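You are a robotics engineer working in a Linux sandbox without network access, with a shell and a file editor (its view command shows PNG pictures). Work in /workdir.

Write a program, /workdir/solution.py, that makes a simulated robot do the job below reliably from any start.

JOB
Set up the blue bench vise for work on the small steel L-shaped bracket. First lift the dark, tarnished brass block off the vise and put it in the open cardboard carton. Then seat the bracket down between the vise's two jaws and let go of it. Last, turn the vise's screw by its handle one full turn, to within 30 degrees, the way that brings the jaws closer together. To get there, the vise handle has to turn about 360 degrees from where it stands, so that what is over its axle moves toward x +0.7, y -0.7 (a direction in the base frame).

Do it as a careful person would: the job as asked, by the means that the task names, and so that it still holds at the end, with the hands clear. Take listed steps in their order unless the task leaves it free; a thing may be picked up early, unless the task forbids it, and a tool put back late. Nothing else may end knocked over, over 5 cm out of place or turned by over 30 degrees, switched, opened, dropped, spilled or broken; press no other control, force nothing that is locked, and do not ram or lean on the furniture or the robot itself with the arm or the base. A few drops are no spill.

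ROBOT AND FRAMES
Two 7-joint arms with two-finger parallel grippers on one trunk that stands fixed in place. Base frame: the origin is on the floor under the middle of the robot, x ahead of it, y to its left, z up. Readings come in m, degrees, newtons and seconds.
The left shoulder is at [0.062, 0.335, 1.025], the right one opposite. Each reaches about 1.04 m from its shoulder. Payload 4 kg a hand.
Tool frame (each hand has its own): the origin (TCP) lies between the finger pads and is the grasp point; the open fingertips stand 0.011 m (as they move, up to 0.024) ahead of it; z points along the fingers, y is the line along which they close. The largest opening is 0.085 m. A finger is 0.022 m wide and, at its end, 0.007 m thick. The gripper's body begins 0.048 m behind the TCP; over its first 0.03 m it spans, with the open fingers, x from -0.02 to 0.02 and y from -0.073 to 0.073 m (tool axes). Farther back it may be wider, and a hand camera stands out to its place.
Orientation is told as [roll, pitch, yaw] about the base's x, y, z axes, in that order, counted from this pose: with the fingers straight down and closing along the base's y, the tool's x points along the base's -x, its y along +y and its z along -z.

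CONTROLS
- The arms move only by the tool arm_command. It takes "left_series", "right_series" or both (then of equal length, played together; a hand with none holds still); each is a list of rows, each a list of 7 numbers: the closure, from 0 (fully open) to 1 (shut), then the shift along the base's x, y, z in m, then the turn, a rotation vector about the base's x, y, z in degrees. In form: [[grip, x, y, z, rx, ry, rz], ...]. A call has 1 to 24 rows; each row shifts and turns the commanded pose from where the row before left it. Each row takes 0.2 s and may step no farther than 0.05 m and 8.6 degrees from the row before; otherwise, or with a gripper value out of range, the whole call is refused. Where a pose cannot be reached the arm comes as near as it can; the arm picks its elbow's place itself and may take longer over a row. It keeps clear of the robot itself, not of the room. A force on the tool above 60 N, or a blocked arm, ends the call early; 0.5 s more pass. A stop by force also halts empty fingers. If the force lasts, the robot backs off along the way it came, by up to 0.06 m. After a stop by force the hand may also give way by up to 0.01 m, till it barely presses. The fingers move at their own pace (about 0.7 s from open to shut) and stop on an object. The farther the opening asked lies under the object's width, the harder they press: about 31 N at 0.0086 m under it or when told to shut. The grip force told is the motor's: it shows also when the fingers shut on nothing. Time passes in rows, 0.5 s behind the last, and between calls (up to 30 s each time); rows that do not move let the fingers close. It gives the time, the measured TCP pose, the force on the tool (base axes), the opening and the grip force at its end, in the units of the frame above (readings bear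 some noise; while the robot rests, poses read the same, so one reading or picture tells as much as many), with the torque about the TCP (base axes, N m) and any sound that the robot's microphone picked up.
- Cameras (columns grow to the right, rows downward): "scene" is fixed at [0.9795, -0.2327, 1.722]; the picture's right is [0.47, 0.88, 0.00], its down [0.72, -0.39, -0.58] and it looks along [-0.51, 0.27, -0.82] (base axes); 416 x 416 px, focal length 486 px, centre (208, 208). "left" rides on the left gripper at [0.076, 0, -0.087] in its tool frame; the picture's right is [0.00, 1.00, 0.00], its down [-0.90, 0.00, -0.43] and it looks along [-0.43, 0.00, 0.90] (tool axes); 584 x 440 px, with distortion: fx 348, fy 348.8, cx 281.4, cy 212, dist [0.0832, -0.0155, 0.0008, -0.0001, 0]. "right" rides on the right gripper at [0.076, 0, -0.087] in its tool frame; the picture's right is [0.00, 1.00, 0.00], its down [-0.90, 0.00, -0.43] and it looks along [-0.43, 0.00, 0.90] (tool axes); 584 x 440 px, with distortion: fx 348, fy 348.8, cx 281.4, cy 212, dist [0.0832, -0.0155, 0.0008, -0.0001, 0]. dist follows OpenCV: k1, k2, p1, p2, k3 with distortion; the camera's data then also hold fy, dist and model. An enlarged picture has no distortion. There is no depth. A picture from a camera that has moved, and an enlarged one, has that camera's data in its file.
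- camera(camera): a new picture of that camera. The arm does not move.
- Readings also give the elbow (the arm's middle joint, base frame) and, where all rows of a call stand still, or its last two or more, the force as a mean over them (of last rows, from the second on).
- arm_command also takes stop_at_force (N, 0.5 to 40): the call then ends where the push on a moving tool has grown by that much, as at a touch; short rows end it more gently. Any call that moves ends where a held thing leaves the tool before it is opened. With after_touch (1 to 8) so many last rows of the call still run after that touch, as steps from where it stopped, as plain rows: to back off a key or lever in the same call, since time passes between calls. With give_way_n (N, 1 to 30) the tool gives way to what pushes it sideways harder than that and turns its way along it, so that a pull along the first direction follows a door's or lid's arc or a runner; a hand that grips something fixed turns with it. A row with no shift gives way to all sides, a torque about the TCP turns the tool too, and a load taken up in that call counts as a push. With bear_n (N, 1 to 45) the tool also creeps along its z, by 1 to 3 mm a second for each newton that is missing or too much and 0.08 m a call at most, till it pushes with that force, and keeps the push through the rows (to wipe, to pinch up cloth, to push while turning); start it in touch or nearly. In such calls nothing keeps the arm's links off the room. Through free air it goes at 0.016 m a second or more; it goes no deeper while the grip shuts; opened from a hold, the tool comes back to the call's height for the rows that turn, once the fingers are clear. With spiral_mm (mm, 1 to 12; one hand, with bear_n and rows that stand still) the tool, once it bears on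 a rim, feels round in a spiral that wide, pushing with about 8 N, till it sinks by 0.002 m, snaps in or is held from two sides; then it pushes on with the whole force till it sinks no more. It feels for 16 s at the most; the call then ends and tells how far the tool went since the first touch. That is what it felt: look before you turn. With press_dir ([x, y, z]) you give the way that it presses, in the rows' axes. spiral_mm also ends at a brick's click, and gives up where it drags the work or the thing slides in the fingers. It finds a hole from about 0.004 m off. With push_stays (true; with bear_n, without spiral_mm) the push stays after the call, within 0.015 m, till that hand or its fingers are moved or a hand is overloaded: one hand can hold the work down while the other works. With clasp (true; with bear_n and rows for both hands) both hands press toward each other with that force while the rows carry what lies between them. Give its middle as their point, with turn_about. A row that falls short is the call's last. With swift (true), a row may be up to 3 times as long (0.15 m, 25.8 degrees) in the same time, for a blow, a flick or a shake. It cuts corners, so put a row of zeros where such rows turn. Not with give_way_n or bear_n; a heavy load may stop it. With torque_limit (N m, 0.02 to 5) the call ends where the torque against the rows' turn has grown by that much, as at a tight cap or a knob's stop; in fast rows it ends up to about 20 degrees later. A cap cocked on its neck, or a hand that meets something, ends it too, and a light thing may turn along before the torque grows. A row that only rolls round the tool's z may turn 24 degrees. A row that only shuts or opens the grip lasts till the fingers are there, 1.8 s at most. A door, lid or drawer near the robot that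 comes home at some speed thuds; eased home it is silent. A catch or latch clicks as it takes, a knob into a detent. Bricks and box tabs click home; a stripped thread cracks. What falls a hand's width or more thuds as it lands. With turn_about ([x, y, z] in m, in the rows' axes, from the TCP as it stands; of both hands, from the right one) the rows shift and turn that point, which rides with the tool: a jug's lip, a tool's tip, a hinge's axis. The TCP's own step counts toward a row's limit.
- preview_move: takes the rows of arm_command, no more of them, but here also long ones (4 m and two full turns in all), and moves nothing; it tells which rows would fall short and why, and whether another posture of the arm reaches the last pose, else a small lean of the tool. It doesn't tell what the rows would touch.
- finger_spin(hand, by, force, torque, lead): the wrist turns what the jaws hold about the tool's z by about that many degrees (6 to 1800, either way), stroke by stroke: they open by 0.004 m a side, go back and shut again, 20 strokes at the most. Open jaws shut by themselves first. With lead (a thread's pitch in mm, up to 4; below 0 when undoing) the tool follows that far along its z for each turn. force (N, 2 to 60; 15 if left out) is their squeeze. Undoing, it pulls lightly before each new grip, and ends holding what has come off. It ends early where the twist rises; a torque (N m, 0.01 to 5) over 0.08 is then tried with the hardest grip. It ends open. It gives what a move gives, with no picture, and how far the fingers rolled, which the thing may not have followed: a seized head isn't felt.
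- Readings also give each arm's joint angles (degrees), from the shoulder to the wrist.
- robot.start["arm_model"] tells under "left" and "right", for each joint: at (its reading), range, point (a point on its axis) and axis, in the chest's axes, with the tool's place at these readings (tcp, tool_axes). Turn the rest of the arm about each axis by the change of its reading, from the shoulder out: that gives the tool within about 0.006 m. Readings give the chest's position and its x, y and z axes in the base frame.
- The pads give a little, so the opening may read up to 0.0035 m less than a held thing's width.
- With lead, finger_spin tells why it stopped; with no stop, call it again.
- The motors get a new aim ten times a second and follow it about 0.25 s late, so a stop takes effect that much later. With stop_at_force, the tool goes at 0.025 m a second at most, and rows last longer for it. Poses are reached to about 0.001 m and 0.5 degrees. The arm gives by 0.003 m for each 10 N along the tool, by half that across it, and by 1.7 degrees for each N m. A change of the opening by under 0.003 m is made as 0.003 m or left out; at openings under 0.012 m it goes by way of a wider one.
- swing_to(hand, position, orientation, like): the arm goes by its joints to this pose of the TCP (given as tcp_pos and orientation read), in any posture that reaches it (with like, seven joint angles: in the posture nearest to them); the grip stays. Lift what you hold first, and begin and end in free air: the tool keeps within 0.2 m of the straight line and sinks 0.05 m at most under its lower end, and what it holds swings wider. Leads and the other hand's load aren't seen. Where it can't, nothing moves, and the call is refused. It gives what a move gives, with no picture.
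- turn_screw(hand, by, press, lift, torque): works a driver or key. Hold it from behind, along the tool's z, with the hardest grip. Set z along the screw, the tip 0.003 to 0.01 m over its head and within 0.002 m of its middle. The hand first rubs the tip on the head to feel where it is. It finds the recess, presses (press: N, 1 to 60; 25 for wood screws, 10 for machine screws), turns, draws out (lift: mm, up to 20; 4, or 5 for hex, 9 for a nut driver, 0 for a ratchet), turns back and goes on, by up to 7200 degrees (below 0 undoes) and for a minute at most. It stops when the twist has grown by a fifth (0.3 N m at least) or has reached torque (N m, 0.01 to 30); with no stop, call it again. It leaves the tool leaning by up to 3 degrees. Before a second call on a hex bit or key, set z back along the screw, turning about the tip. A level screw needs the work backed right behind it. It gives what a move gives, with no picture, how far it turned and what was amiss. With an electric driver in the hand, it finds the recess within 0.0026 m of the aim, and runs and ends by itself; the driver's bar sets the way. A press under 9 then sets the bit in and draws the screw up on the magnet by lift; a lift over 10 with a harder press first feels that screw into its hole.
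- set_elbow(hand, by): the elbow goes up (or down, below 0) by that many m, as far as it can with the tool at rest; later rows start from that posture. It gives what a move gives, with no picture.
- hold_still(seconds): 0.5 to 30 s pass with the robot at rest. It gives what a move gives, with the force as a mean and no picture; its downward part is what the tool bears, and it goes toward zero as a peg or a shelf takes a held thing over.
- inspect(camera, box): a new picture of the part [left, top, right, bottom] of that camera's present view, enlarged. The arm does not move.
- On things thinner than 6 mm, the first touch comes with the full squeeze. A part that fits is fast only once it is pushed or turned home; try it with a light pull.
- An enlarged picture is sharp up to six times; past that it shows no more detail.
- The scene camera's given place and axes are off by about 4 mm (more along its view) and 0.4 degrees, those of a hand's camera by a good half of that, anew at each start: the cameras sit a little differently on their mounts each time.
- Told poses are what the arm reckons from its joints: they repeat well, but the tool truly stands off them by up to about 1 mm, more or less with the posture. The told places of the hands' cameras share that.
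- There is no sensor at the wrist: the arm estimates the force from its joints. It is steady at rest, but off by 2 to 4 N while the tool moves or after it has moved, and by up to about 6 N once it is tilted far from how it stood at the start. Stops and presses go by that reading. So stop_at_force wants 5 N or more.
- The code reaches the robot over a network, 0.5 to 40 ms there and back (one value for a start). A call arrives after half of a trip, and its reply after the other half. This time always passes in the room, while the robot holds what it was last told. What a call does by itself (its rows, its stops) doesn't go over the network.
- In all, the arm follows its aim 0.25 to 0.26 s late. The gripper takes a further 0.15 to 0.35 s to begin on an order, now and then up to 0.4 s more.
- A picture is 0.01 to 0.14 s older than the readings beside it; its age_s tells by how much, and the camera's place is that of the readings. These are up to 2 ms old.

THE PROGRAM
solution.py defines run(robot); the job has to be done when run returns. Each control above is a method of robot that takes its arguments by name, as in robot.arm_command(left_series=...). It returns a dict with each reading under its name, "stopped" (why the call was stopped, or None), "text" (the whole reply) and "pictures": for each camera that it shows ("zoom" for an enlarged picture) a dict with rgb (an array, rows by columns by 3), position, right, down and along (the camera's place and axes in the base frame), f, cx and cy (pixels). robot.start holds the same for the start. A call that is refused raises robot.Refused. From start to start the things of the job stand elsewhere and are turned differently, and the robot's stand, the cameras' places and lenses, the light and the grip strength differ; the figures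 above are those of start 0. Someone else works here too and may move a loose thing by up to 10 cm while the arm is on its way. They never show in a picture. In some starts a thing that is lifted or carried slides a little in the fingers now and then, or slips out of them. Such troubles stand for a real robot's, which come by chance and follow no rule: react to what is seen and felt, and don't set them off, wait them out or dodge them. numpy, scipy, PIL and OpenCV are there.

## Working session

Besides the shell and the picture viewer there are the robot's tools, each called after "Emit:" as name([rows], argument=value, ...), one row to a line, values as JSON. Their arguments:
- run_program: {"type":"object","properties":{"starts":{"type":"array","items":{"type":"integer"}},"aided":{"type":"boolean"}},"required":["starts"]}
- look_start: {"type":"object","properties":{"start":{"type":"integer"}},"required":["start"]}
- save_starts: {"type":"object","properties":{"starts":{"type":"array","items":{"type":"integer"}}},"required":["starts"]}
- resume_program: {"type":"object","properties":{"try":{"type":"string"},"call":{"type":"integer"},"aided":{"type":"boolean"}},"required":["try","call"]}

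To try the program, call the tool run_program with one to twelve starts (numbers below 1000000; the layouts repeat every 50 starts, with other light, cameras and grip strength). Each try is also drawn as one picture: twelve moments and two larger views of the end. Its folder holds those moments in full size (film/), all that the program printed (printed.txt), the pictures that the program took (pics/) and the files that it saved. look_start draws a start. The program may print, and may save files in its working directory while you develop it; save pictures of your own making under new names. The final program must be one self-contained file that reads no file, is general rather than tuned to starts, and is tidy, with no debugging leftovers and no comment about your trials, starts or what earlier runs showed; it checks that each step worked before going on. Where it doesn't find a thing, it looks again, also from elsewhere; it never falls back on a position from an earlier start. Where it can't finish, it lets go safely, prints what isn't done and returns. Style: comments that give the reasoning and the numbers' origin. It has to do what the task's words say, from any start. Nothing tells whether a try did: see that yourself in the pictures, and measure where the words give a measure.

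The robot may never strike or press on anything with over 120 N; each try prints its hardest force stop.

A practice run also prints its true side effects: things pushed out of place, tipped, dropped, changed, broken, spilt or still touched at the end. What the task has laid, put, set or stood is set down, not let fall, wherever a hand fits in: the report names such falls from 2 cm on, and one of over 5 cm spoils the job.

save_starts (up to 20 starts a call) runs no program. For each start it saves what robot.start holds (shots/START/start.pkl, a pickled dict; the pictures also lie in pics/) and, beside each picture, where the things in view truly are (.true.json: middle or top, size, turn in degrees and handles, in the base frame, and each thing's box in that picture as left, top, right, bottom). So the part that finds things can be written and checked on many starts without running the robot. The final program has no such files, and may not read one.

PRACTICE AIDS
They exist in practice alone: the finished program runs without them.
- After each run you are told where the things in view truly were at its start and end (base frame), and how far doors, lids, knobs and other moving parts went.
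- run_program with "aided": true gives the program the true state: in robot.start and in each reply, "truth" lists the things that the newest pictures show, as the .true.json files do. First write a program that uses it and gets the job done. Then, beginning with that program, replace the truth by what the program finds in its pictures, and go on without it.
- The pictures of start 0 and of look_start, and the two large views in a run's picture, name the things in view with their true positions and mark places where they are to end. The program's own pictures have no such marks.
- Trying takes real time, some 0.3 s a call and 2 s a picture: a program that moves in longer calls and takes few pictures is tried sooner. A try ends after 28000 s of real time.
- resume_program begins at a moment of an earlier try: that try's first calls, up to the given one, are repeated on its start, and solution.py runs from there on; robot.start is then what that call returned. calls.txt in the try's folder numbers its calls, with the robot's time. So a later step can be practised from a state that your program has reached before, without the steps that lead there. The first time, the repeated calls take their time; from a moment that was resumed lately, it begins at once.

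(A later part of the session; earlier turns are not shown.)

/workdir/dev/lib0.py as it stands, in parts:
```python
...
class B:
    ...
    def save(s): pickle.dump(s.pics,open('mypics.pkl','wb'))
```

Emit:
run_program(starts=[240,245,204,239,223,238,212,229,243,47,48,49], aided=false)

```text
start 240: the program ran to its end; ended at 425 s after 163 calls; force stops 0; side effects: none; picture: runs/018_start240/film.png
truly, at the start (base frame, m): tarnished brass manifold middle [0.838, -0.11, 1.014], turned 45.0 degrees; empty pump carton middle [0.726, 0.104, 0.925], turned -50.0 degrees; corner brace middle [0.79, 0.018, 0.902], turned 27.0 degrees; vise jaws top [0.838, -0.11, 0.961], turned -45.0 degrees; vise handle middle [0.781, -0.189, 0.923], turned to 0.0 degrees (shut 0.0, open 2880.0); hand vacuum power button middle [0.484, 0.471, 1.042], slid to -0.0 (shut 0.0, open 0.002)
truly, at the end (base frame, m): tarnished brass manifold middle [0.723, 0.108, 0.908], turned 39.0 degrees; empty pump carton middle [0.726, 0.105, 0.925], turned -50.0 degrees; corner brace middle [0.839, -0.107, 0.973], turned 43.0 degrees; vise jaws top [0.838, -0.11, 0.961], turned -45.0 degrees; vise handle middle [0.781, -0.189, 0.924], turned to 356.3 degrees (shut 0.0, open 2880.0); hand vacuum power button middle [0.484, 0.471, 1.042], slid to -0.0 (shut 0.0, open 0.002); hand vacuum middle [0.427, 0.527, 0.966], turned -45.0 degrees
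truly, parts that move: vise handle turns from 0 (shut) to 2880 (open) degrees: 0 at the start, 0 to 356.3 on the way, 356.3 at the end; hand vacuum power button slides from 0 (shut) to 2 (open) mm: -0 at the start, -0 to -0 on the way, -0 at the end; vise jaw slides from 0 (shut) to 40 (open) mm: 0 at the start, 0 to 4.9 on the way, 4.9 at the end; aerator drawer slides from 0 (shut) to 110 (open) mm: 0 at the start, 0 to 0 on the way, 0 at the end
Trying again: the fingers did not close on the bracket as planned.
Done: the block is in the carton, the bracket in the vise, and the screw turned.

start 245: the program ran to its end; ended at 323 s after 122 calls; force stops 0; side effects: none; picture: runs/018_start245/film.png
truly, at the start (base frame, m): tarnished brass manifold middle [0.838, -0.039, 1.014], turned 45.0 degrees; empty pump carton middle [0.605, 0.245, 0.925], turned -116.0 degrees; corner brace middle [0.947, 0.153, 0.902], turned 128.0 degrees; vise jaws top [0.838, -0.039, 0.961], turned -45.0 degrees; vise handle middle [0.781, -0.118, 0.923], turned to 0.0 degrees (shut 0.0, open 2880.0)
truly, at the end (base frame, m): tarnished brass manifold middle [0.603, 0.24, 0.908], turned 63.0 degrees; empty pump carton middle [0.605, 0.245, 0.925], turned -116.0 degrees; corner brace middle [0.837, -0.043, 0.973], turned -141.0 degrees; vise jaws top [0.838, -0.039, 0.961], turned -45.0 degrees; vise handle middle [0.781, -0.118, 0.923], turned to 358.8 degrees (shut 0.0, open 2880.0); hand vacuum middle [0.427, 0.598, 0.966], turned -45.0 degrees; coin cell drawer middle [0.594, 0.849, 1.199], slid to 0.0 (shut 0.0, open 0.11); small relay drawer middle [0.594, 0.849, 1.269], slid to -0.0 (shut 0.0, open 0.11); thermostat disc drawer middle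 [0.522, 0.92, 1.199], slid to 0.0 (shut 0.0, open 0.11); machine screw drawer middle [0.594, 0.849, 1.124], slid to 0.0 (shut 0.0, open 0.11); wood screw drawer middle [0.522, 0.92, 1.124], slid to 0.0 (shut 0.0, open 0.11); penlight cell drawer middle [0.665, 0.777, 1.199], slid to -0.0 (shut 0.0, open 0.11); hex bolt drawer middle [0.665, 0.777, 1.124], slid to -0.0 (shut 0.0, open 0.11); wing nut drawer middle [0.594, 0.849, 1.054], slid to 0.0 (shut 0.0, open 0.11)
truly, parts that move: vise handle turns from 0 (shut) to 2880 (open) degrees: 0 at the start, 0 to 358.8 on the way, 358.8 at the end; coin cell drawer slides from 0 (shut) to 110 (open) mm: 0 at the start, 0 to 0 on the way, 0 at the end; small relay drawer slides from 0 (shut) to 110 (open) mm: -0 at the start, -0 to -0 on the way, -0 at the end; thermostat disc drawer slides from 0 (shut) to 110 (open) mm: 0 at the start, 0 to 0 on the way, 0 at the end; machine screw drawer slides from 0 (shut) to 110 (open) mm: 0 at the start, 0 to 0 on the way, 0 at the end; wood screw drawer slides from 0 (shut) to 110 (open) mm: 0 at the start, 0 to 0 on the way, 0 at the end; penlight cell drawer slides from 0 (shut) to 110 (open) mm: -0 at the start, -0 to -0 on the way, -0 at the end; hex bolt drawer slides from 0 (shut) to 110 (open) mm: -0 at the start, -0 to -0 on the way, -0 at the end
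Done: the block is in the carton, the bracket in the vise, and the screw turned.

start 204: the program ran to its end; ended at 393 s after 159 calls; force stops 0; side effects: none; picture: runs/018_start204/film.png
truly, at the start (base frame, m): tarnished brass manifold middle [0.767, -0.11, 1.014], turned 45.0 degrees; empty pump carton middle [0.378, 0.298, 0.925], turned -137.0 degrees; corner brace middle [0.85, 0.066, 0.902], turned -77.0 degrees; vise handle middle [0.711, -0.189, 0.923], turned to 0.0 degrees (shut 0.0, open 2880.0); hand vacuum middle [0.357, 0.527, 0.966], turned -45.0 degrees
truly, at the end (base frame, m): tarnished brass manifold middle [0.373, 0.292, 0.908], turned 44.0 degrees; empty pump carton middle [0.378, 0.297, 0.925], turned -137.0 degrees; corner brace middle [0.767, -0.109, 0.973], turned -137.0 degrees; vise jaws top [0.767, -0.11, 0.961], turned -45.0 degrees; vise handle middle [0.711, -0.189, 0.924], turned to 357.1 degrees (shut 0.0, open 2880.0); hand vacuum middle [0.357, 0.527, 0.966], turned -45.0 degrees
truly, parts that move: vise handle turns from 0 (shut) to 2880 (open) degrees: 0 at the start, 0 to 357.1 on the way, 357.1 at the end; vise jaw slides from 0 (shut) to 40 (open) mm: 0 at the start, 0 to 5 on the way, 5 at the end; brass tee drawer slides from 0 (shut) to 110 (open) mm: -0 at the start, -0 to -0 on the way, -0 at the end; copper coupling drawer slides from 0 (shut) to 110 (open) mm: 0 at the start, 0 to 0 on the way, 0 at the end; worm clamp drawer slides from 0 (shut) to 110 (open) mm: 0 at the start, 0 to 0 on the way, 0 at the end; tine cap drawer slides from 0 (shut) to 110 (open) mm: 0 at the start, 0 to 0 on the way, 0 at the end; brass elbow drawer slides from 0 (shut) to 110 (open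) mm: 0 at the start, 0 to 0 on the way, 0 at the end; pipe nipple drawer slides from 0 (shut) to 110 (open) mm: 0 at the start, 0 to 0 on the way, 0 at the end
Trying again: the bracket does not lie as it seemed to.
Trying again: the bracket slipped out of the fingers.
Trying again: the bracket slipped out of the fingers.
Done: the block is in the carton, the bracket in the vise, and the screw turned.

start 239: the program ran to its end; ended at 234 s after 93 calls; force stops 0; side effects: none; picture: runs/018_start239/film.png
truly, at the start (base frame, m): tarnished brass manifold middle [0.873, -0.074, 1.014], turned 45.0 degrees; empty pump carton middle [0.739, 0.136, 0.925], turned 41.0 degrees; corner brace middle [0.829, 0.068, 0.902], turned 56.0 degrees; vise jaws top [0.873, -0.074, 0.961], turned -45.0 degrees; vise handle middle [0.817, -0.153, 0.923], turned to 0.0 degrees (shut 0.0, open 2880.0)
truly, at the end (base frame, m): tarnished brass manifold middle [0.734, 0.132, 0.908], turned 39.0 degrees; empty pump carton middle [0.74, 0.137, 0.925], turned 41.0 degrees; corner brace middle [0.87, -0.074, 0.973], turned 41.0 degrees; vise jaws top [0.873, -0.074, 0.961], turned -45.0 degrees; vise handle middle [0.817, -0.153, 0.925], turned to 352.4 degrees (shut 0.0, open 2880.0); hand vacuum power button middle [0.519, 0.506, 1.042], slid to -0.0 (shut 0.0, open 0.002); hand vacuum middle [0.463, 0.563, 0.966], turned -45.0 degrees; machine screw drawer middle [0.629, 0.813, 1.124], slid to 0.0 (shut 0.0, open 0.11); hex nut drawer middle [0.558, 0.885, 1.054], slid to -0.0 (shut 0.0, open 0.11)
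truly, parts that move: vise handle turns from 0 (shut) to 2880 (open) degrees: 0 at the start, 0 to 352.4 on the way, 352.4 at the end; hand vacuum power button slides from 0 (shut) to 2 (open) mm: -0 at the start, -0 to -0 on the way, -0 at the end; machine screw drawer slides from 0 (shut) to 110 (open) mm: 0 at the start, 0 to 0 on the way, 0 at the end; hex nut drawer slides from 0 (shut) to 110 (open) mm: -0 at the start, -0 to -0 on the way, -0 at the end; vise jaw slides from 0 (shut) to 40 (open) mm: 0 at the start, 0 to 4.9 on the way, 4.9 at the end
Done: the block is in the carton, the bracket in the vise, and the screw turned.

start 223: the program ran to its end; ended at 319 s after 124 calls; force stops 0; side effects: none; picture: runs/018_start223/film.png
truly, at the start (base frame, m): tarnished brass manifold middle [0.838, -0.039, 1.014], turned 45.0 degrees; empty pump carton middle [0.449, 0.36, 0.925], turned 117.0 degrees; corner brace middle [0.81, 0.199, 0.902], turned -43.0 degrees; vise jaws top [0.838, -0.039, 0.961], turned -45.0 degrees; vise handle middle [0.781, -0.118, 0.923], turned to 0.0 degrees (shut 0.0, open 2880.0); hand vacuum power button middle [0.484, 0.541, 1.042], slid to -0.0 (shut 0.0, open 0.002)
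truly, at the end (base frame, m): tarnished brass manifold middle [0.451, 0.351, 0.908], turned 26.0 degrees; empty pump carton middle [0.449, 0.358, 0.925], turned 117.0 degrees; corner brace middle [0.835, -0.037, 0.973], turned -141.0 degrees; vise jaws top [0.838, -0.039, 0.961], turned -45.0 degrees; vise handle middle [0.781, -0.118, 0.924], turned to 357.8 degrees (shut 0.0, open 2880.0); hand vacuum power button middle [0.484, 0.541, 1.042], slid to -0.0 (shut 0.0, open 0.002); hand vacuum middle [0.427, 0.598, 0.966], turned -45.0 degrees
truly, parts that move: vise handle turns from 0 (shut) to 2880 (open) degrees: 0 at the start, 0 to 357.8 on the way, 357.8 at the end; hand vacuum power button slides from 0 (shut) to 2 (open) mm: -0 at the start, -0 to -0 on the way, -0 at the end; vise jaw slides from 0 (shut) to 40 (open) mm: 0 at the start, 0 to 5 on the way, 5 at the end; aerator drawer slides from 0 (shut) to 110 (open) mm: 0 at the start, 0 to 0 on the way, 0 at the end
Done: the block is in the carton, the bracket in the vise, and the screw turned.

start 238: the program ran to its end; ended at 213 s after 93 calls; force stops 0; side effects: none; picture: runs/018_start238/film.png
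truly, at the start (base frame, m): tarnished brass manifold middle [0.803, -0.145, 1.014], turned 45.0 degrees; empty pump carton middle [0.53, 0.173, 0.925], turned -129.0 degrees; corner brace middle [0.765, -0.028, 0.902], turned 155.0 degrees; vise jaws top [0.803, -0.145, 0.961], turned -45.0 degrees; vise handle middle [0.746, -0.224, 0.923], turned to 0.0 degrees (shut 0.0, open 2880.0); hand vacuum power button middle [0.449, 0.435, 1.042], slid to -0.0 (shut 0.0, open 0.002)
truly, at the end (base frame, m): tarnished brass manifold middle [0.525, 0.171, 0.908], turned 49.0 degrees; empty pump carton middle [0.53, 0.173, 0.925], turned -129.0 degrees; corner brace middle [0.803, -0.143, 0.973], turned -138.0 degrees; vise jaws top [0.803, -0.145, 0.961], turned -45.0 degrees; vise handle middle [0.746, -0.224, 0.924], turned to 355.5 degrees (shut 0.0, open 2880.0); hand vacuum power button middle [0.449, 0.435, 1.042], slid to -0.0 (shut 0.0, open 0.002); hand vacuum middle [0.392, 0.492, 0.966], turned -45.0 degrees
truly, parts that move: vise handle turns from 0 (shut) to 2880 (open) degrees: 0 at the start, 0 to 355.5 on the way, 355.5 at the end; hand vacuum power button slides from 0 (shut) to 2 (open) mm: -0 at the start, -0 to -0 on the way, -0 at the end; vise jaw slides from 0 (shut) to 40 (open) mm: 0 at the start, 0 to 4.9 on the way, 4.9 at the end; tine cap drawer slides from 0 (shut) to 110 (open) mm: 0 at the start, 0 to 0 on the way, 0 at the end; rack wheel drawer slides from 0 (shut) to 110 (open) mm: 0 at the start, 0 to 0 on the way, 0 at the end
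Done: the block is in the carton, the bracket in the vise, and the screw turned.

start 212: the program ran to its end; ended at 326 s after 137 calls; force stops 0; side effects: none; picture: runs/018_start212/film.png
truly, at the start (base frame, m): tarnished brass manifold middle [0.767, -0.11, 1.014], turned 45.0 degrees; empty pump carton middle [0.668, 0.091, 0.925], turned 86.0 degrees; corner brace middle [0.757, 0.015, 0.902], turned 53.0 degrees; vise jaws top [0.767, -0.11, 0.961], turned -45.0 degrees; vise handle middle [0.711, -0.189, 0.923], turned to 0.0 degrees (shut 0.0, open 2880.0)
truly, at the end (base frame, m): tarnished brass manifold middle [0.668, 0.081, 0.908], turned -3.0 degrees; empty pump carton middle [0.668, 0.089, 0.925], turned 87.0 degrees; corner brace middle [0.769, -0.11, 0.973], turned 44.0 degrees; vise jaws top [0.767, -0.11, 0.961], turned -45.0 degrees; vise handle middle [0.711, -0.189, 0.924], turned to 355.5 degrees (shut 0.0, open 2880.0)
truly, parts that move: vise handle turns from 0 (shut) to 2880 (open) degrees: 0 at the start, 0 to 355.5 on the way, 355.5 at the end; vise jaw slides from 0 (shut) to 40 (open) mm: 0 at the start, 0 to 4.9 on the way, 4.9 at the end; rack wheel drawer slides from 0 (shut) to 110 (open) mm: 0 at the start, 0 to 0 on the way, 0 at the end; water heater dial turns from 0 (shut) to 240 (open) degrees: 120 at the start, 120 to 120 on the way, 120 at the end
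Done: the block is in the carton, the bracket in the vise, and the screw turned.

start 229: the program ran to its end; ended at 274 s after 114 calls; force stops 0; side effects: none; picture: runs/018_start229/film.png
truly, at the start (base frame, m): tarnished brass manifold middle [0.732, -0.074, 1.014], turned 45.0 degrees; empty pump carton middle [0.499, 0.295, 0.925], turned -50.0 degrees; corner brace middle [0.613, 0.076, 0.902], turned 9.0 degrees; vise jaws top [0.732, -0.074, 0.961], turned -45.0 degrees; vise handle middle [0.675, -0.153, 0.923], turned to 0.0 degrees (shut 0.0, open 2880.0); vise jaw middle [0.708, -0.098, 0.963], slid to 0.0 (shut 0.0, open 0.04)
truly, at the end (base frame, m): tarnished brass manifold middle [0.504, 0.289, 0.908], turned 41.0 degrees; empty pump carton middle [0.499, 0.294, 0.925], turned -49.0 degrees; corner brace middle [0.732, -0.075, 0.973], turned 45.0 degrees; vise jaws top [0.732, -0.074, 0.961], turned -45.0 degrees; vise handle middle [0.675, -0.153, 0.924], turned to 357.1 degrees (shut 0.0, open 2880.0); hand vacuum middle [0.321, 0.563, 0.966], turned -45.0 degrees; fender washer drawer middle [0.416, 0.885, 0.984], slid to 0.0 (shut 0.0, open 0.11); wire nut drawer middle [0.488, 0.814, 0.914], slid to -0.0 (shut 0.0, open 0.11)
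truly, parts that move: vise handle turns from 0 (shut) to 2880 (open) degrees: 0 at the start, 0 to 357.1 on the way, 357.1 at the end; vise jaw slides from 0 (shut) to 40 (open) mm: 0 at the start, 0 to 5 on the way, 5 at the end; fender washer drawer slides from 0 (shut) to 110 (open) mm: 0 at the start, 0 to 0 on the way, 0 at the end; wire nut drawer slides from 0 (shut) to 110 (open) mm: -0 at the start, -0 to -0 on the way, -0 at the end; copper cap drawer slides from 0 (shut) to 110 (open) mm: -0 at the start, -0 to -0 on the way, -0 at the end; rack wheel drawer slides from 0 (shut) to 110 (open) mm: 0 at the start, 0 to 0 on the way, 0 at the end; cartridge fuse drawer slides from 0 (shut) to 110 (open) mm: -0 at the start, -0 to -0 on the way, -0 at the end; tine cap drawer slides from 0 (shut) to 110 (open) mm: 0 at the start, 0 to 0 on the way, 0 at the end
Trying again: the bracket does not lie as it seemed to.
Done: the block is in the carton, the bracket in the vise, and the screw turned.

start 243: the program ran to its end; ended at 214 s after 91 calls; force stops 0; side effects: none; picture: runs/018_start243/film.png
truly, at the start (base frame, m): tarnished brass manifold middle [0.62, 0.565, 1.014], turned 90.0 degrees; empty pump carton middle [0.19, 0.579, 0.925], turned 1.0 degrees; corner brace middle [0.556, 0.741, 0.902], turned 22.0 degrees; vise jaws top [0.62, 0.565, 0.961], turned 0.0 degrees; vise handle middle [0.636, 0.469, 0.923], turned to 0.0 degrees (shut 0.0, open 2880.0); vise jaw middle [0.62, 0.531, 0.963], slid to 0.0 (shut 0.0, open 0.04)
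truly, at the end (base frame, m): tarnished brass manifold middle [0.192, 0.578, 0.908], turned 91.0 degrees; empty pump carton middle [0.19, 0.579, 0.925], turned 1.0 degrees; corner brace middle [0.62, 0.567, 0.973], turned 89.0 degrees; vise jaws top [0.62, 0.565, 0.961], turned 0.0 degrees; vise handle middle [0.636, 0.469, 0.924], turned to 354.9 degrees (shut 0.0, open 2880.0); pipe wrench middle [0.28, 0.785, 0.905], turned 0.0 degrees; vise jaw middle [0.62, 0.536, 0.963], slid to 0.0049 (shut 0.0, open 0.04); o-ring drawer middle [0.249, 1.02, 1.124], slid to 0.0 (shut 0.0, open 0.11); spring clamp drawer middle [0.35, 1.02, 1.124], slid to 0.0 (shut 0.0, open 0.11)
truly, parts that move: vise handle turns from 0 (shut) to 2880 (open) degrees: 0 at the start, 0 to 354.9 on the way, 354.9 at the end; vise jaw slides from 0 (shut) to 40 (open) mm: 0 at the start, 0 to 4.9 on the way, 4.9 at the end; o-ring drawer slides from 0 (shut) to 110 (open) mm: 0 at the start, 0 to 0 on the way, 0 at the end; ferrule drawer slides from 0 (shut) to 110 (open) mm: 0 at the start, 0 to 0 on the way, 0 at the end; hose barb drawer slides from 0 (shut) to 110 (open) mm: -0 at the start, -0 to -0 on the way, -0 at the end; compression nut drawer slides from 0 (shut) to 110 (open) mm: 0 at the start, 0 to 0 on the way, 0 at the end; pipe plug drawer slides from 0 (shut) to 110 (open) mm: -0 at the start, -0 to -0 on the way, -0 at the end; copper cap drawer slides from 0 (shut) to 110 (open) mm: -0 at the start, -0 to -0 on the way, -0 at the end
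Done: the block is in the carton, the bracket in the vise, and the screw turned.

start 47: the program ran to its end; ended at 218 s after 93 calls; force stops 0; side effects: none; picture: runs/018_start47/film.png
truly, at the start (base frame, m): tarnished brass manifold middle [0.803, -0.074, 1.014], turned 45.0 degrees; empty pump carton middle [0.587, 0.243, 0.925], turned -128.0 degrees; corner brace middle [0.877, 0.155, 0.902], turned 26.0 degrees; vise jaws top [0.803, -0.074, 0.961], turned -45.0 degrees; vise handle middle [0.746, -0.153, 0.923], turned to 0.0 degrees (shut 0.0, open 2880.0)
truly, at the end (base frame, m): tarnished brass manifold middle [0.581, 0.235, 0.908], turned 47.0 degrees; empty pump carton middle [0.587, 0.243, 0.925], turned -128.0 degrees; corner brace middle [0.798, -0.075, 0.973], turned 47.0 degrees; vise jaws top [0.803, -0.074, 0.961], turned -45.0 degrees; vise handle middle [0.746, -0.153, 0.924], turned to 356.1 degrees (shut 0.0, open 2880.0); hand vacuum middle [0.392, 0.563, 0.966], turned -45.0 degrees; wall anchor drawer middle [0.559, 0.813, 0.984], slid to -0.0 (shut 0.0, open 0.11); fender washer drawer middle [0.487, 0.885, 0.984], slid to 0.0 (shut 0.0, open 0.11)
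truly, parts that move: vise handle turns from 0 (shut) to 2880 (open) degrees: 0 at the start, 0 to 356.1 on the way, 356.1 at the end; wall anchor drawer slides from 0 (shut) to 110 (open) mm: -0 at the start, -0 to -0 on the way, -0 at the end; fender washer drawer slides from 0 (shut) to 110 (open) mm: 0 at the start, 0 to 0 on the way, 0 at the end; vise jaw slides from 0 (shut) to 40 (open) mm: 0 at the start, 0 to 4.9 on the way, 4.9 at the end; pipe plug drawer slides from 0 (shut) to 110 (open) mm: -0 at the start, -0 to -0 on the way, -0 at the end; hose barb drawer slides from 0 (shut) to 110 (open) mm: -0 at the start, -0 to -0 on the way, -0 at the end; pipe nipple drawer slides from 0 (shut) to 110 (open) mm: 0 at the start, 0 to 0 on the way, 0 at the end; aerator drawer slides from 0 (shut) to 110 (open) mm: 0 at the start, 0 to 0 on the way, 0 at the end
Done: the block is in the carton, the bracket in the vise, and the screw turned.

start 48: the program ran to its end; ended at 329 s after 133 calls; force stops 0; side effects: none; picture: runs/018_start48/film.png
truly, at the start (base frame, m): tarnished brass manifold middle [0.803, -0.074, 1.014], turned 45.0 degrees; empty pump carton middle [0.636, 0.222, 0.925], turned -60.0 degrees; corner brace middle [0.804, 0.053, 0.902], turned -35.0 degrees; vise jaws top [0.803, -0.074, 0.961], turned -45.0 degrees; vise handle middle [0.746, -0.153, 0.923], turned to 0.0 degrees (shut 0.0, open 2880.0)
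truly, at the end (base frame, m): tarnished brass manifold middle [0.64, 0.216, 0.908], turned 30.0 degrees; empty pump carton middle [0.636, 0.222, 0.925], turned -60.0 degrees; corner brace middle [0.803, -0.074, 0.973], turned 44.0 degrees; vise jaws top [0.803, -0.074, 0.961], turned -45.0 degrees; vise handle middle [0.746, -0.153, 0.924], turned to 356.5 degrees (shut 0.0, open 2880.0)
truly, parts that move: vise handle turns from 0 (shut) to 2880 (open) degrees: 0 at the start, 0 to 356.5 on the way, 356.5 at the end; vise jaw slides from 0 (shut) to 40 (open) mm: 0 at the start, 0 to 5 on the way, 5 at the end; aerator drawer slides from 0 (shut) to 110 (open) mm: 0 at the start, 0 to 0 on the way, 0 at the end; rack wheel drawer slides from 0 (shut) to 110 (open) mm: 0 at the start, 0 to 0 on the way, 0 at the end; copper cap drawer slides from 0 (shut) to 110 (open) mm: -0 at the start, -0 to -0 on the way, -0 at the end; water heater dial turns from 0 (shut) to 240 (open) degrees: 120 at the start, 120 to 120 on the way, 120 at the end
Trying again: the block slipped out of the fingers.
Done: the block is in the carton, the bracket in the vise, and the screw turned.

start 49: the program ran to its end; ended at 244 s after 106 calls; force stops 0; side effects: none; picture: runs/018_start49/film.png
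truly, at the start (base frame, m): tarnished brass manifold middle [0.838, -0.11, 1.014], turned 45.0 degrees; empty pump carton middle [0.676, 0.161, 0.925], turned 51.0 degrees; corner brace middle [0.861, 0.046, 0.902], turned -166.0 degrees; vise jaws top [0.838, -0.11, 0.961], turned -45.0 degrees; vise handle middle [0.781, -0.189, 0.923], turned to 0.0 degrees (shut 0.0, open 2880.0); hand vacuum power button middle [0.484, 0.471, 1.042], slid to -0.0 (shut 0.0, open 0.002); hand vacuum middle [0.427, 0.527, 0.966], turned -45.0 degrees
truly, at the end (base frame, m): tarnished brass manifold middle [0.673, 0.155, 0.908], turned 46.0 degrees; empty pump carton middle [0.675, 0.161, 0.925], turned 50.0 degrees; corner brace middle [0.838, -0.112, 0.973], turned -140.0 degrees; vise jaws top [0.838, -0.11, 0.961], turned -45.0 degrees; vise handle middle [0.781, -0.189, 0.923], turned to 359.1 degrees (shut 0.0, open 2880.0); hand vacuum power button middle [0.484, 0.471, 1.042], slid to -0.0 (shut 0.0, open 0.002); hand vacuum middle [0.427, 0.527, 0.966], turned -45.0 degrees
truly, parts that move: vise handle turns from 0 (shut) to 2880 (open) degrees: 0 at the start, 0 to 359.1 on the way, 359.1 at the end; hand vacuum power button slides from 0 (shut) to 2 (open) mm: -0 at the start, -0 to -0 on the way, -0 at the end; vise jaw slides from 0 (shut) to 40 (open) mm: 0 at the start, 0 to 5 on the way, 5 at the end; aerator drawer slides from 0 (shut) to 110 (open) mm: 0 at the start, 0 to 0 on the way, 0 at the end; tine cap drawer slides from 0 (shut) to 110 (open) mm: 0 at the start, 0 to 0 on the way, 0 at the end
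Trying again: the fingers did not close on the bracket as planned.
Done: the block is in the carton, the bracket in the vise, and the screw turned.
```

```bash
cd /workdir; cmp solution.py /tmp/final_018.py && cmp solution.py runs/018_start49/solution.py && echo "solution.py is the tested file"; python - <<'E'
from PIL import Image, ImageDraw
import glob
S=[240,245,204,239,223,238,212,229,243,47,48,49]
W=Image.new('RGB',(438*4,330*3))
for i,s in enumerate(S):
    f=[p for p in sorted(glob.glob(f'runs/018_start{s}/pics/*.png')) if 'left' in p or 'right' in p][-1]
    im=Image.open(f).convert('RGB').resize((438,330)); ImageDraw.Draw(im).text((4,4),str(s),fill=(0,255,0)); W.paste(im,(438*(i%4),330*(i//4)))
W.save('dev/m.png')
E
grep -niE '#.*(trial|start [0-9]|earlier run|debug|todo)' solution.py; grep -n 'print(' solution.py
```

```text
solution.py is the tested file
1325:        print(f"Trying again: {trouble}.")
1359:                print(f"Looking on: {trouble}.")
1518:                print(f"Looking on: {trouble}.")
1624:            print(f"Stopped: {trouble}. Not done: {'; '.join(list(steps)[done:])}.")
1627:        print("Done: the block is in the carton, the bracket in the vise, and the screw turned.")
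```

View /workdir/dev/m.png

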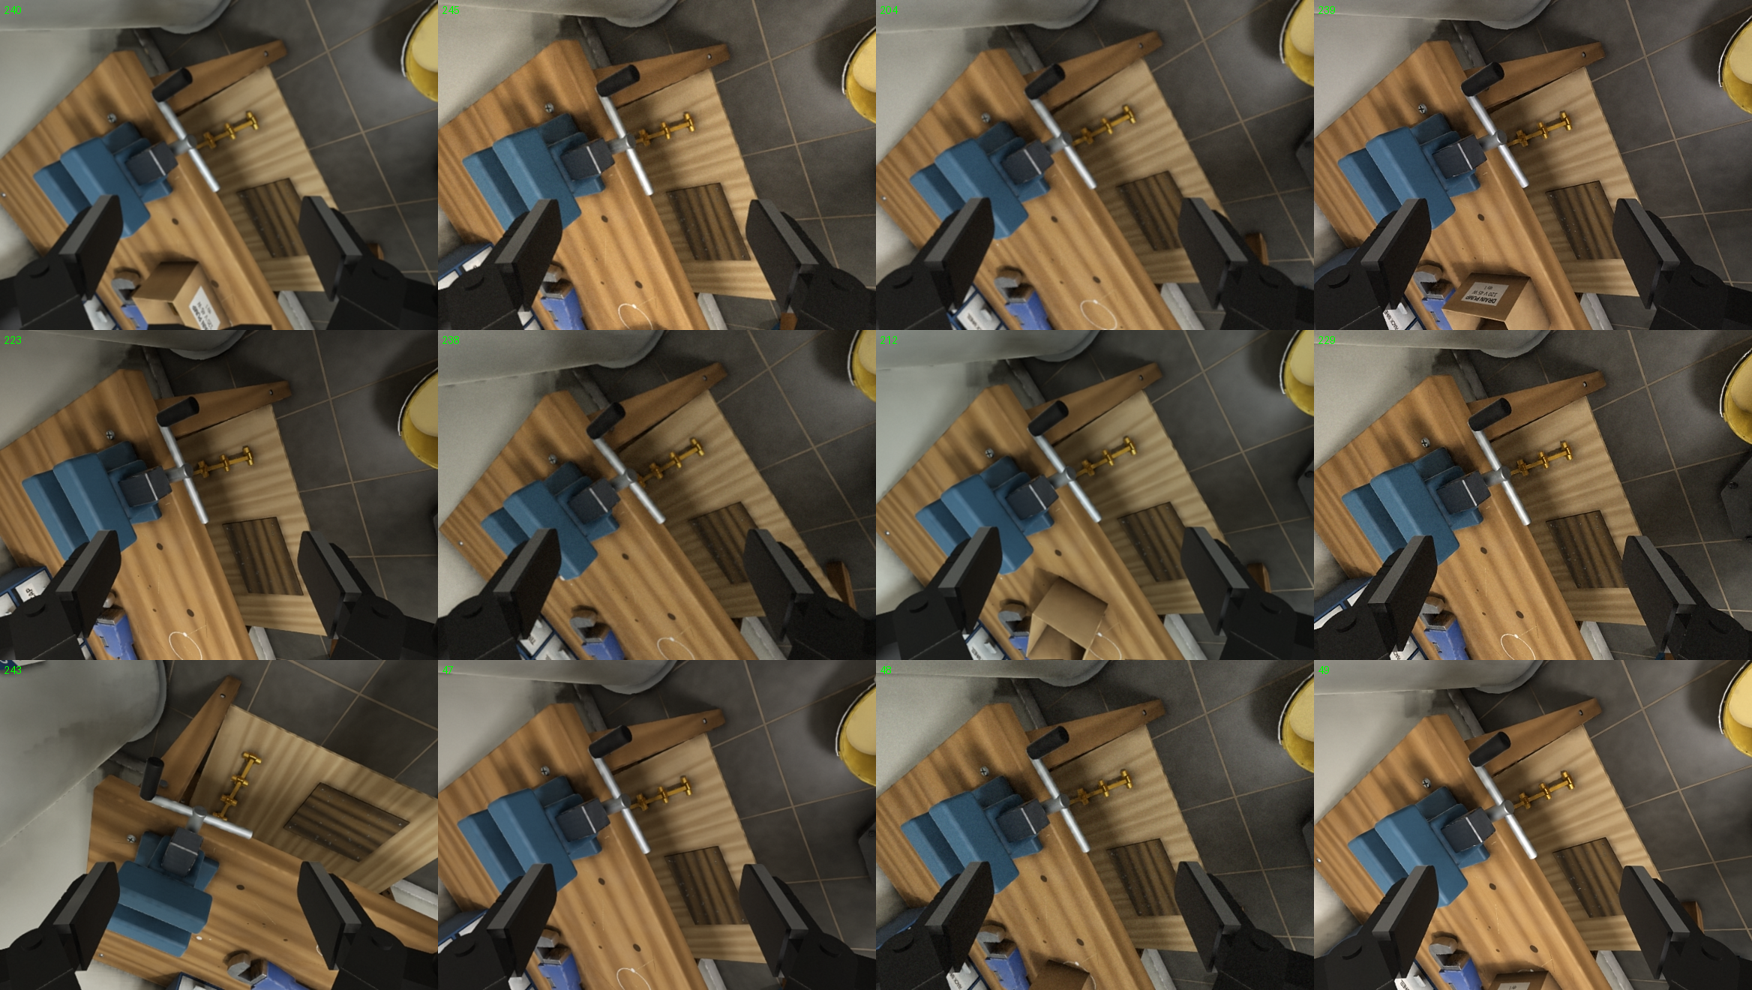

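View /workdir/runs/018_start48/film.png

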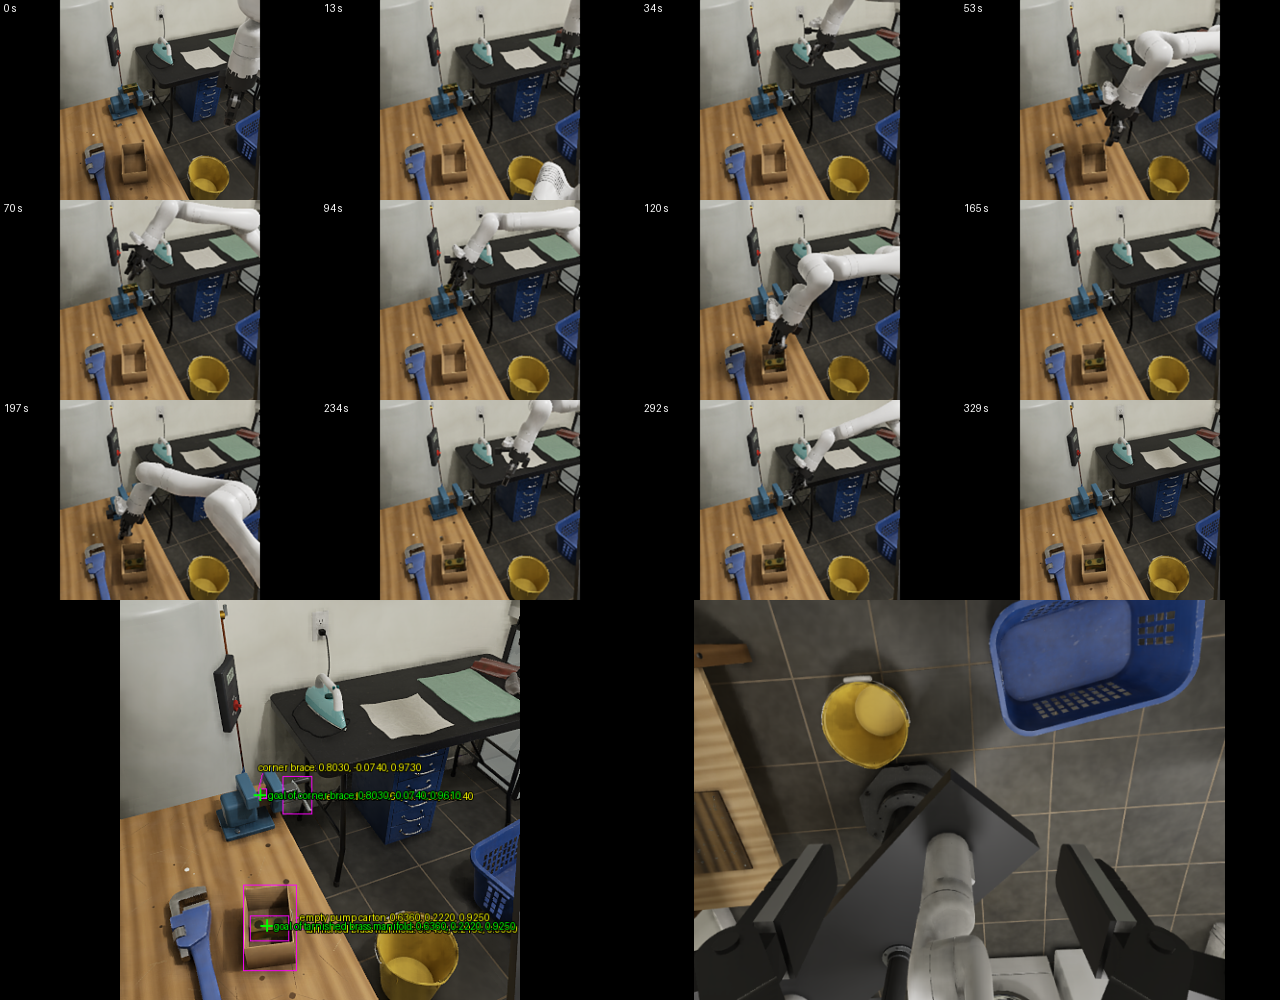

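```bash
cd /workdir; python - <<'E'
from PIL import Image, ImageDraw
import glob
S=[240,245,204,239,223,238,212,229,243,47,48,49]
W=Image.new('RGB',(438*4,330*3))
for i,s in enumerate(S):
    f=[p for p in sorted(glob.glob(f'runs/018_start{s}/pics/*.png')) if 'left' in p or 'right' in p][-3]
    im=Image.open(f).convert('RGB').resize((438,330)); ImageDraw.Draw(im).text((4,4),str(s),fill=(0,255,0)); W.paste(im,(438*(i%4),330*(i//4)))
W.save('dev/m.png')
E
```

```text
(no output)
```

View /workdir/dev/m.png

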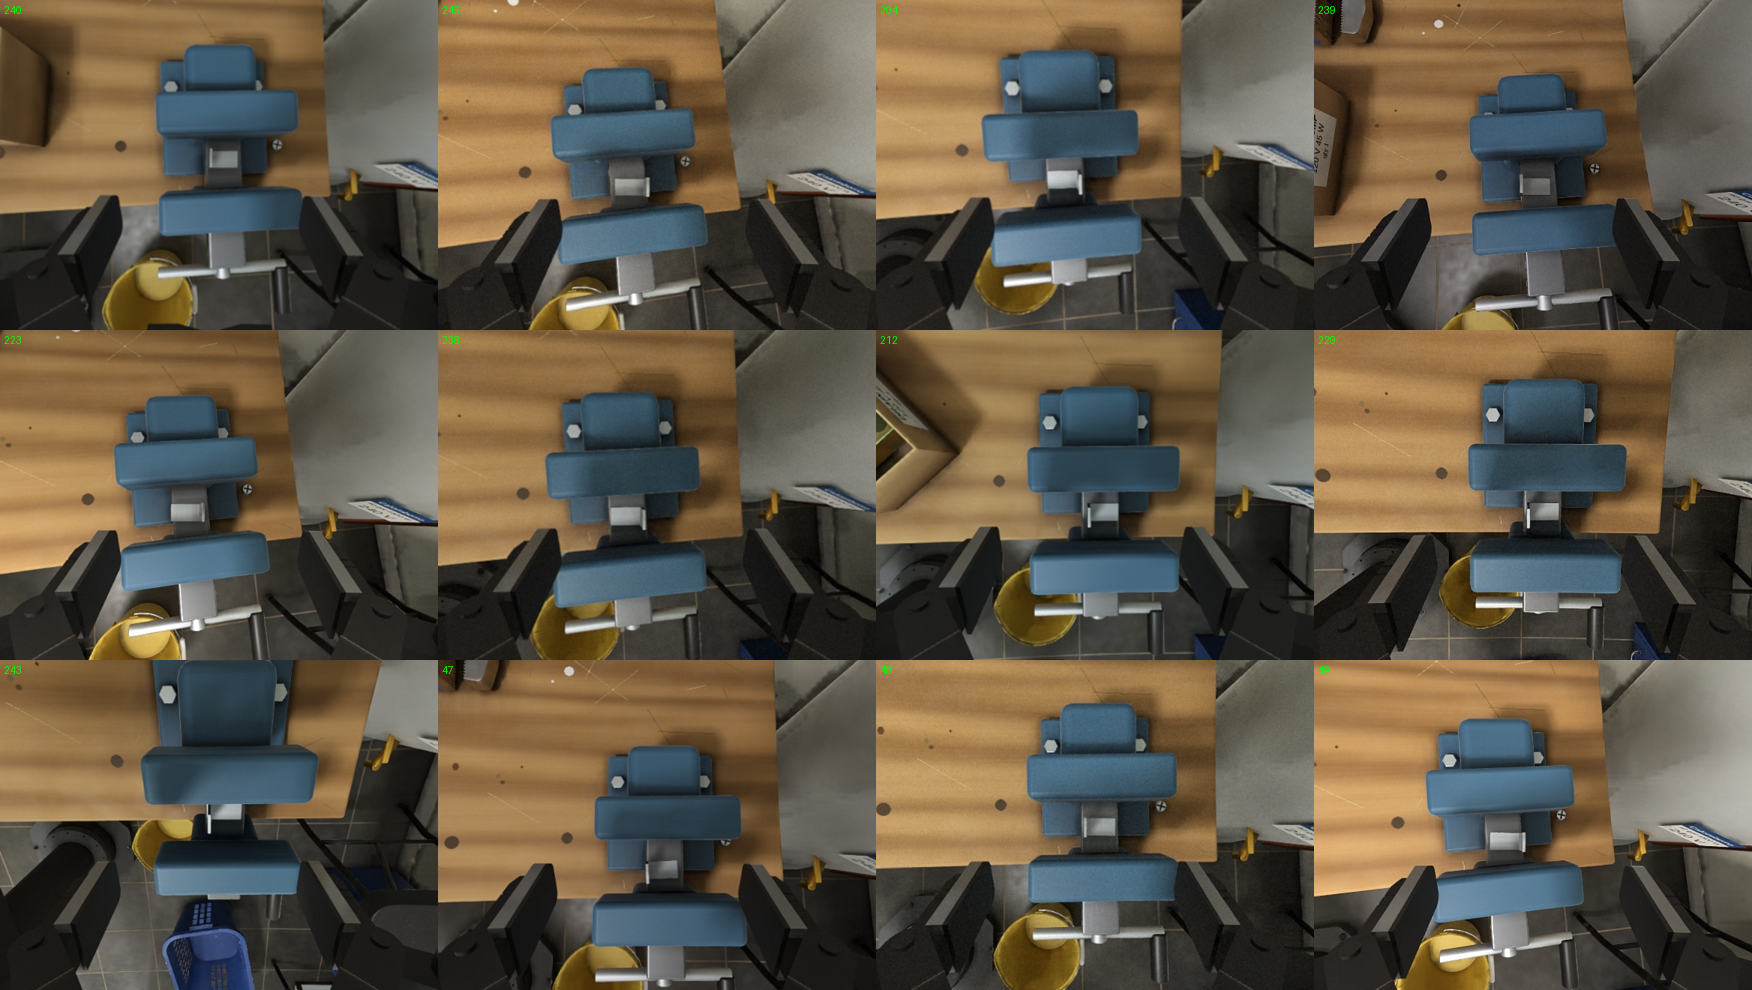

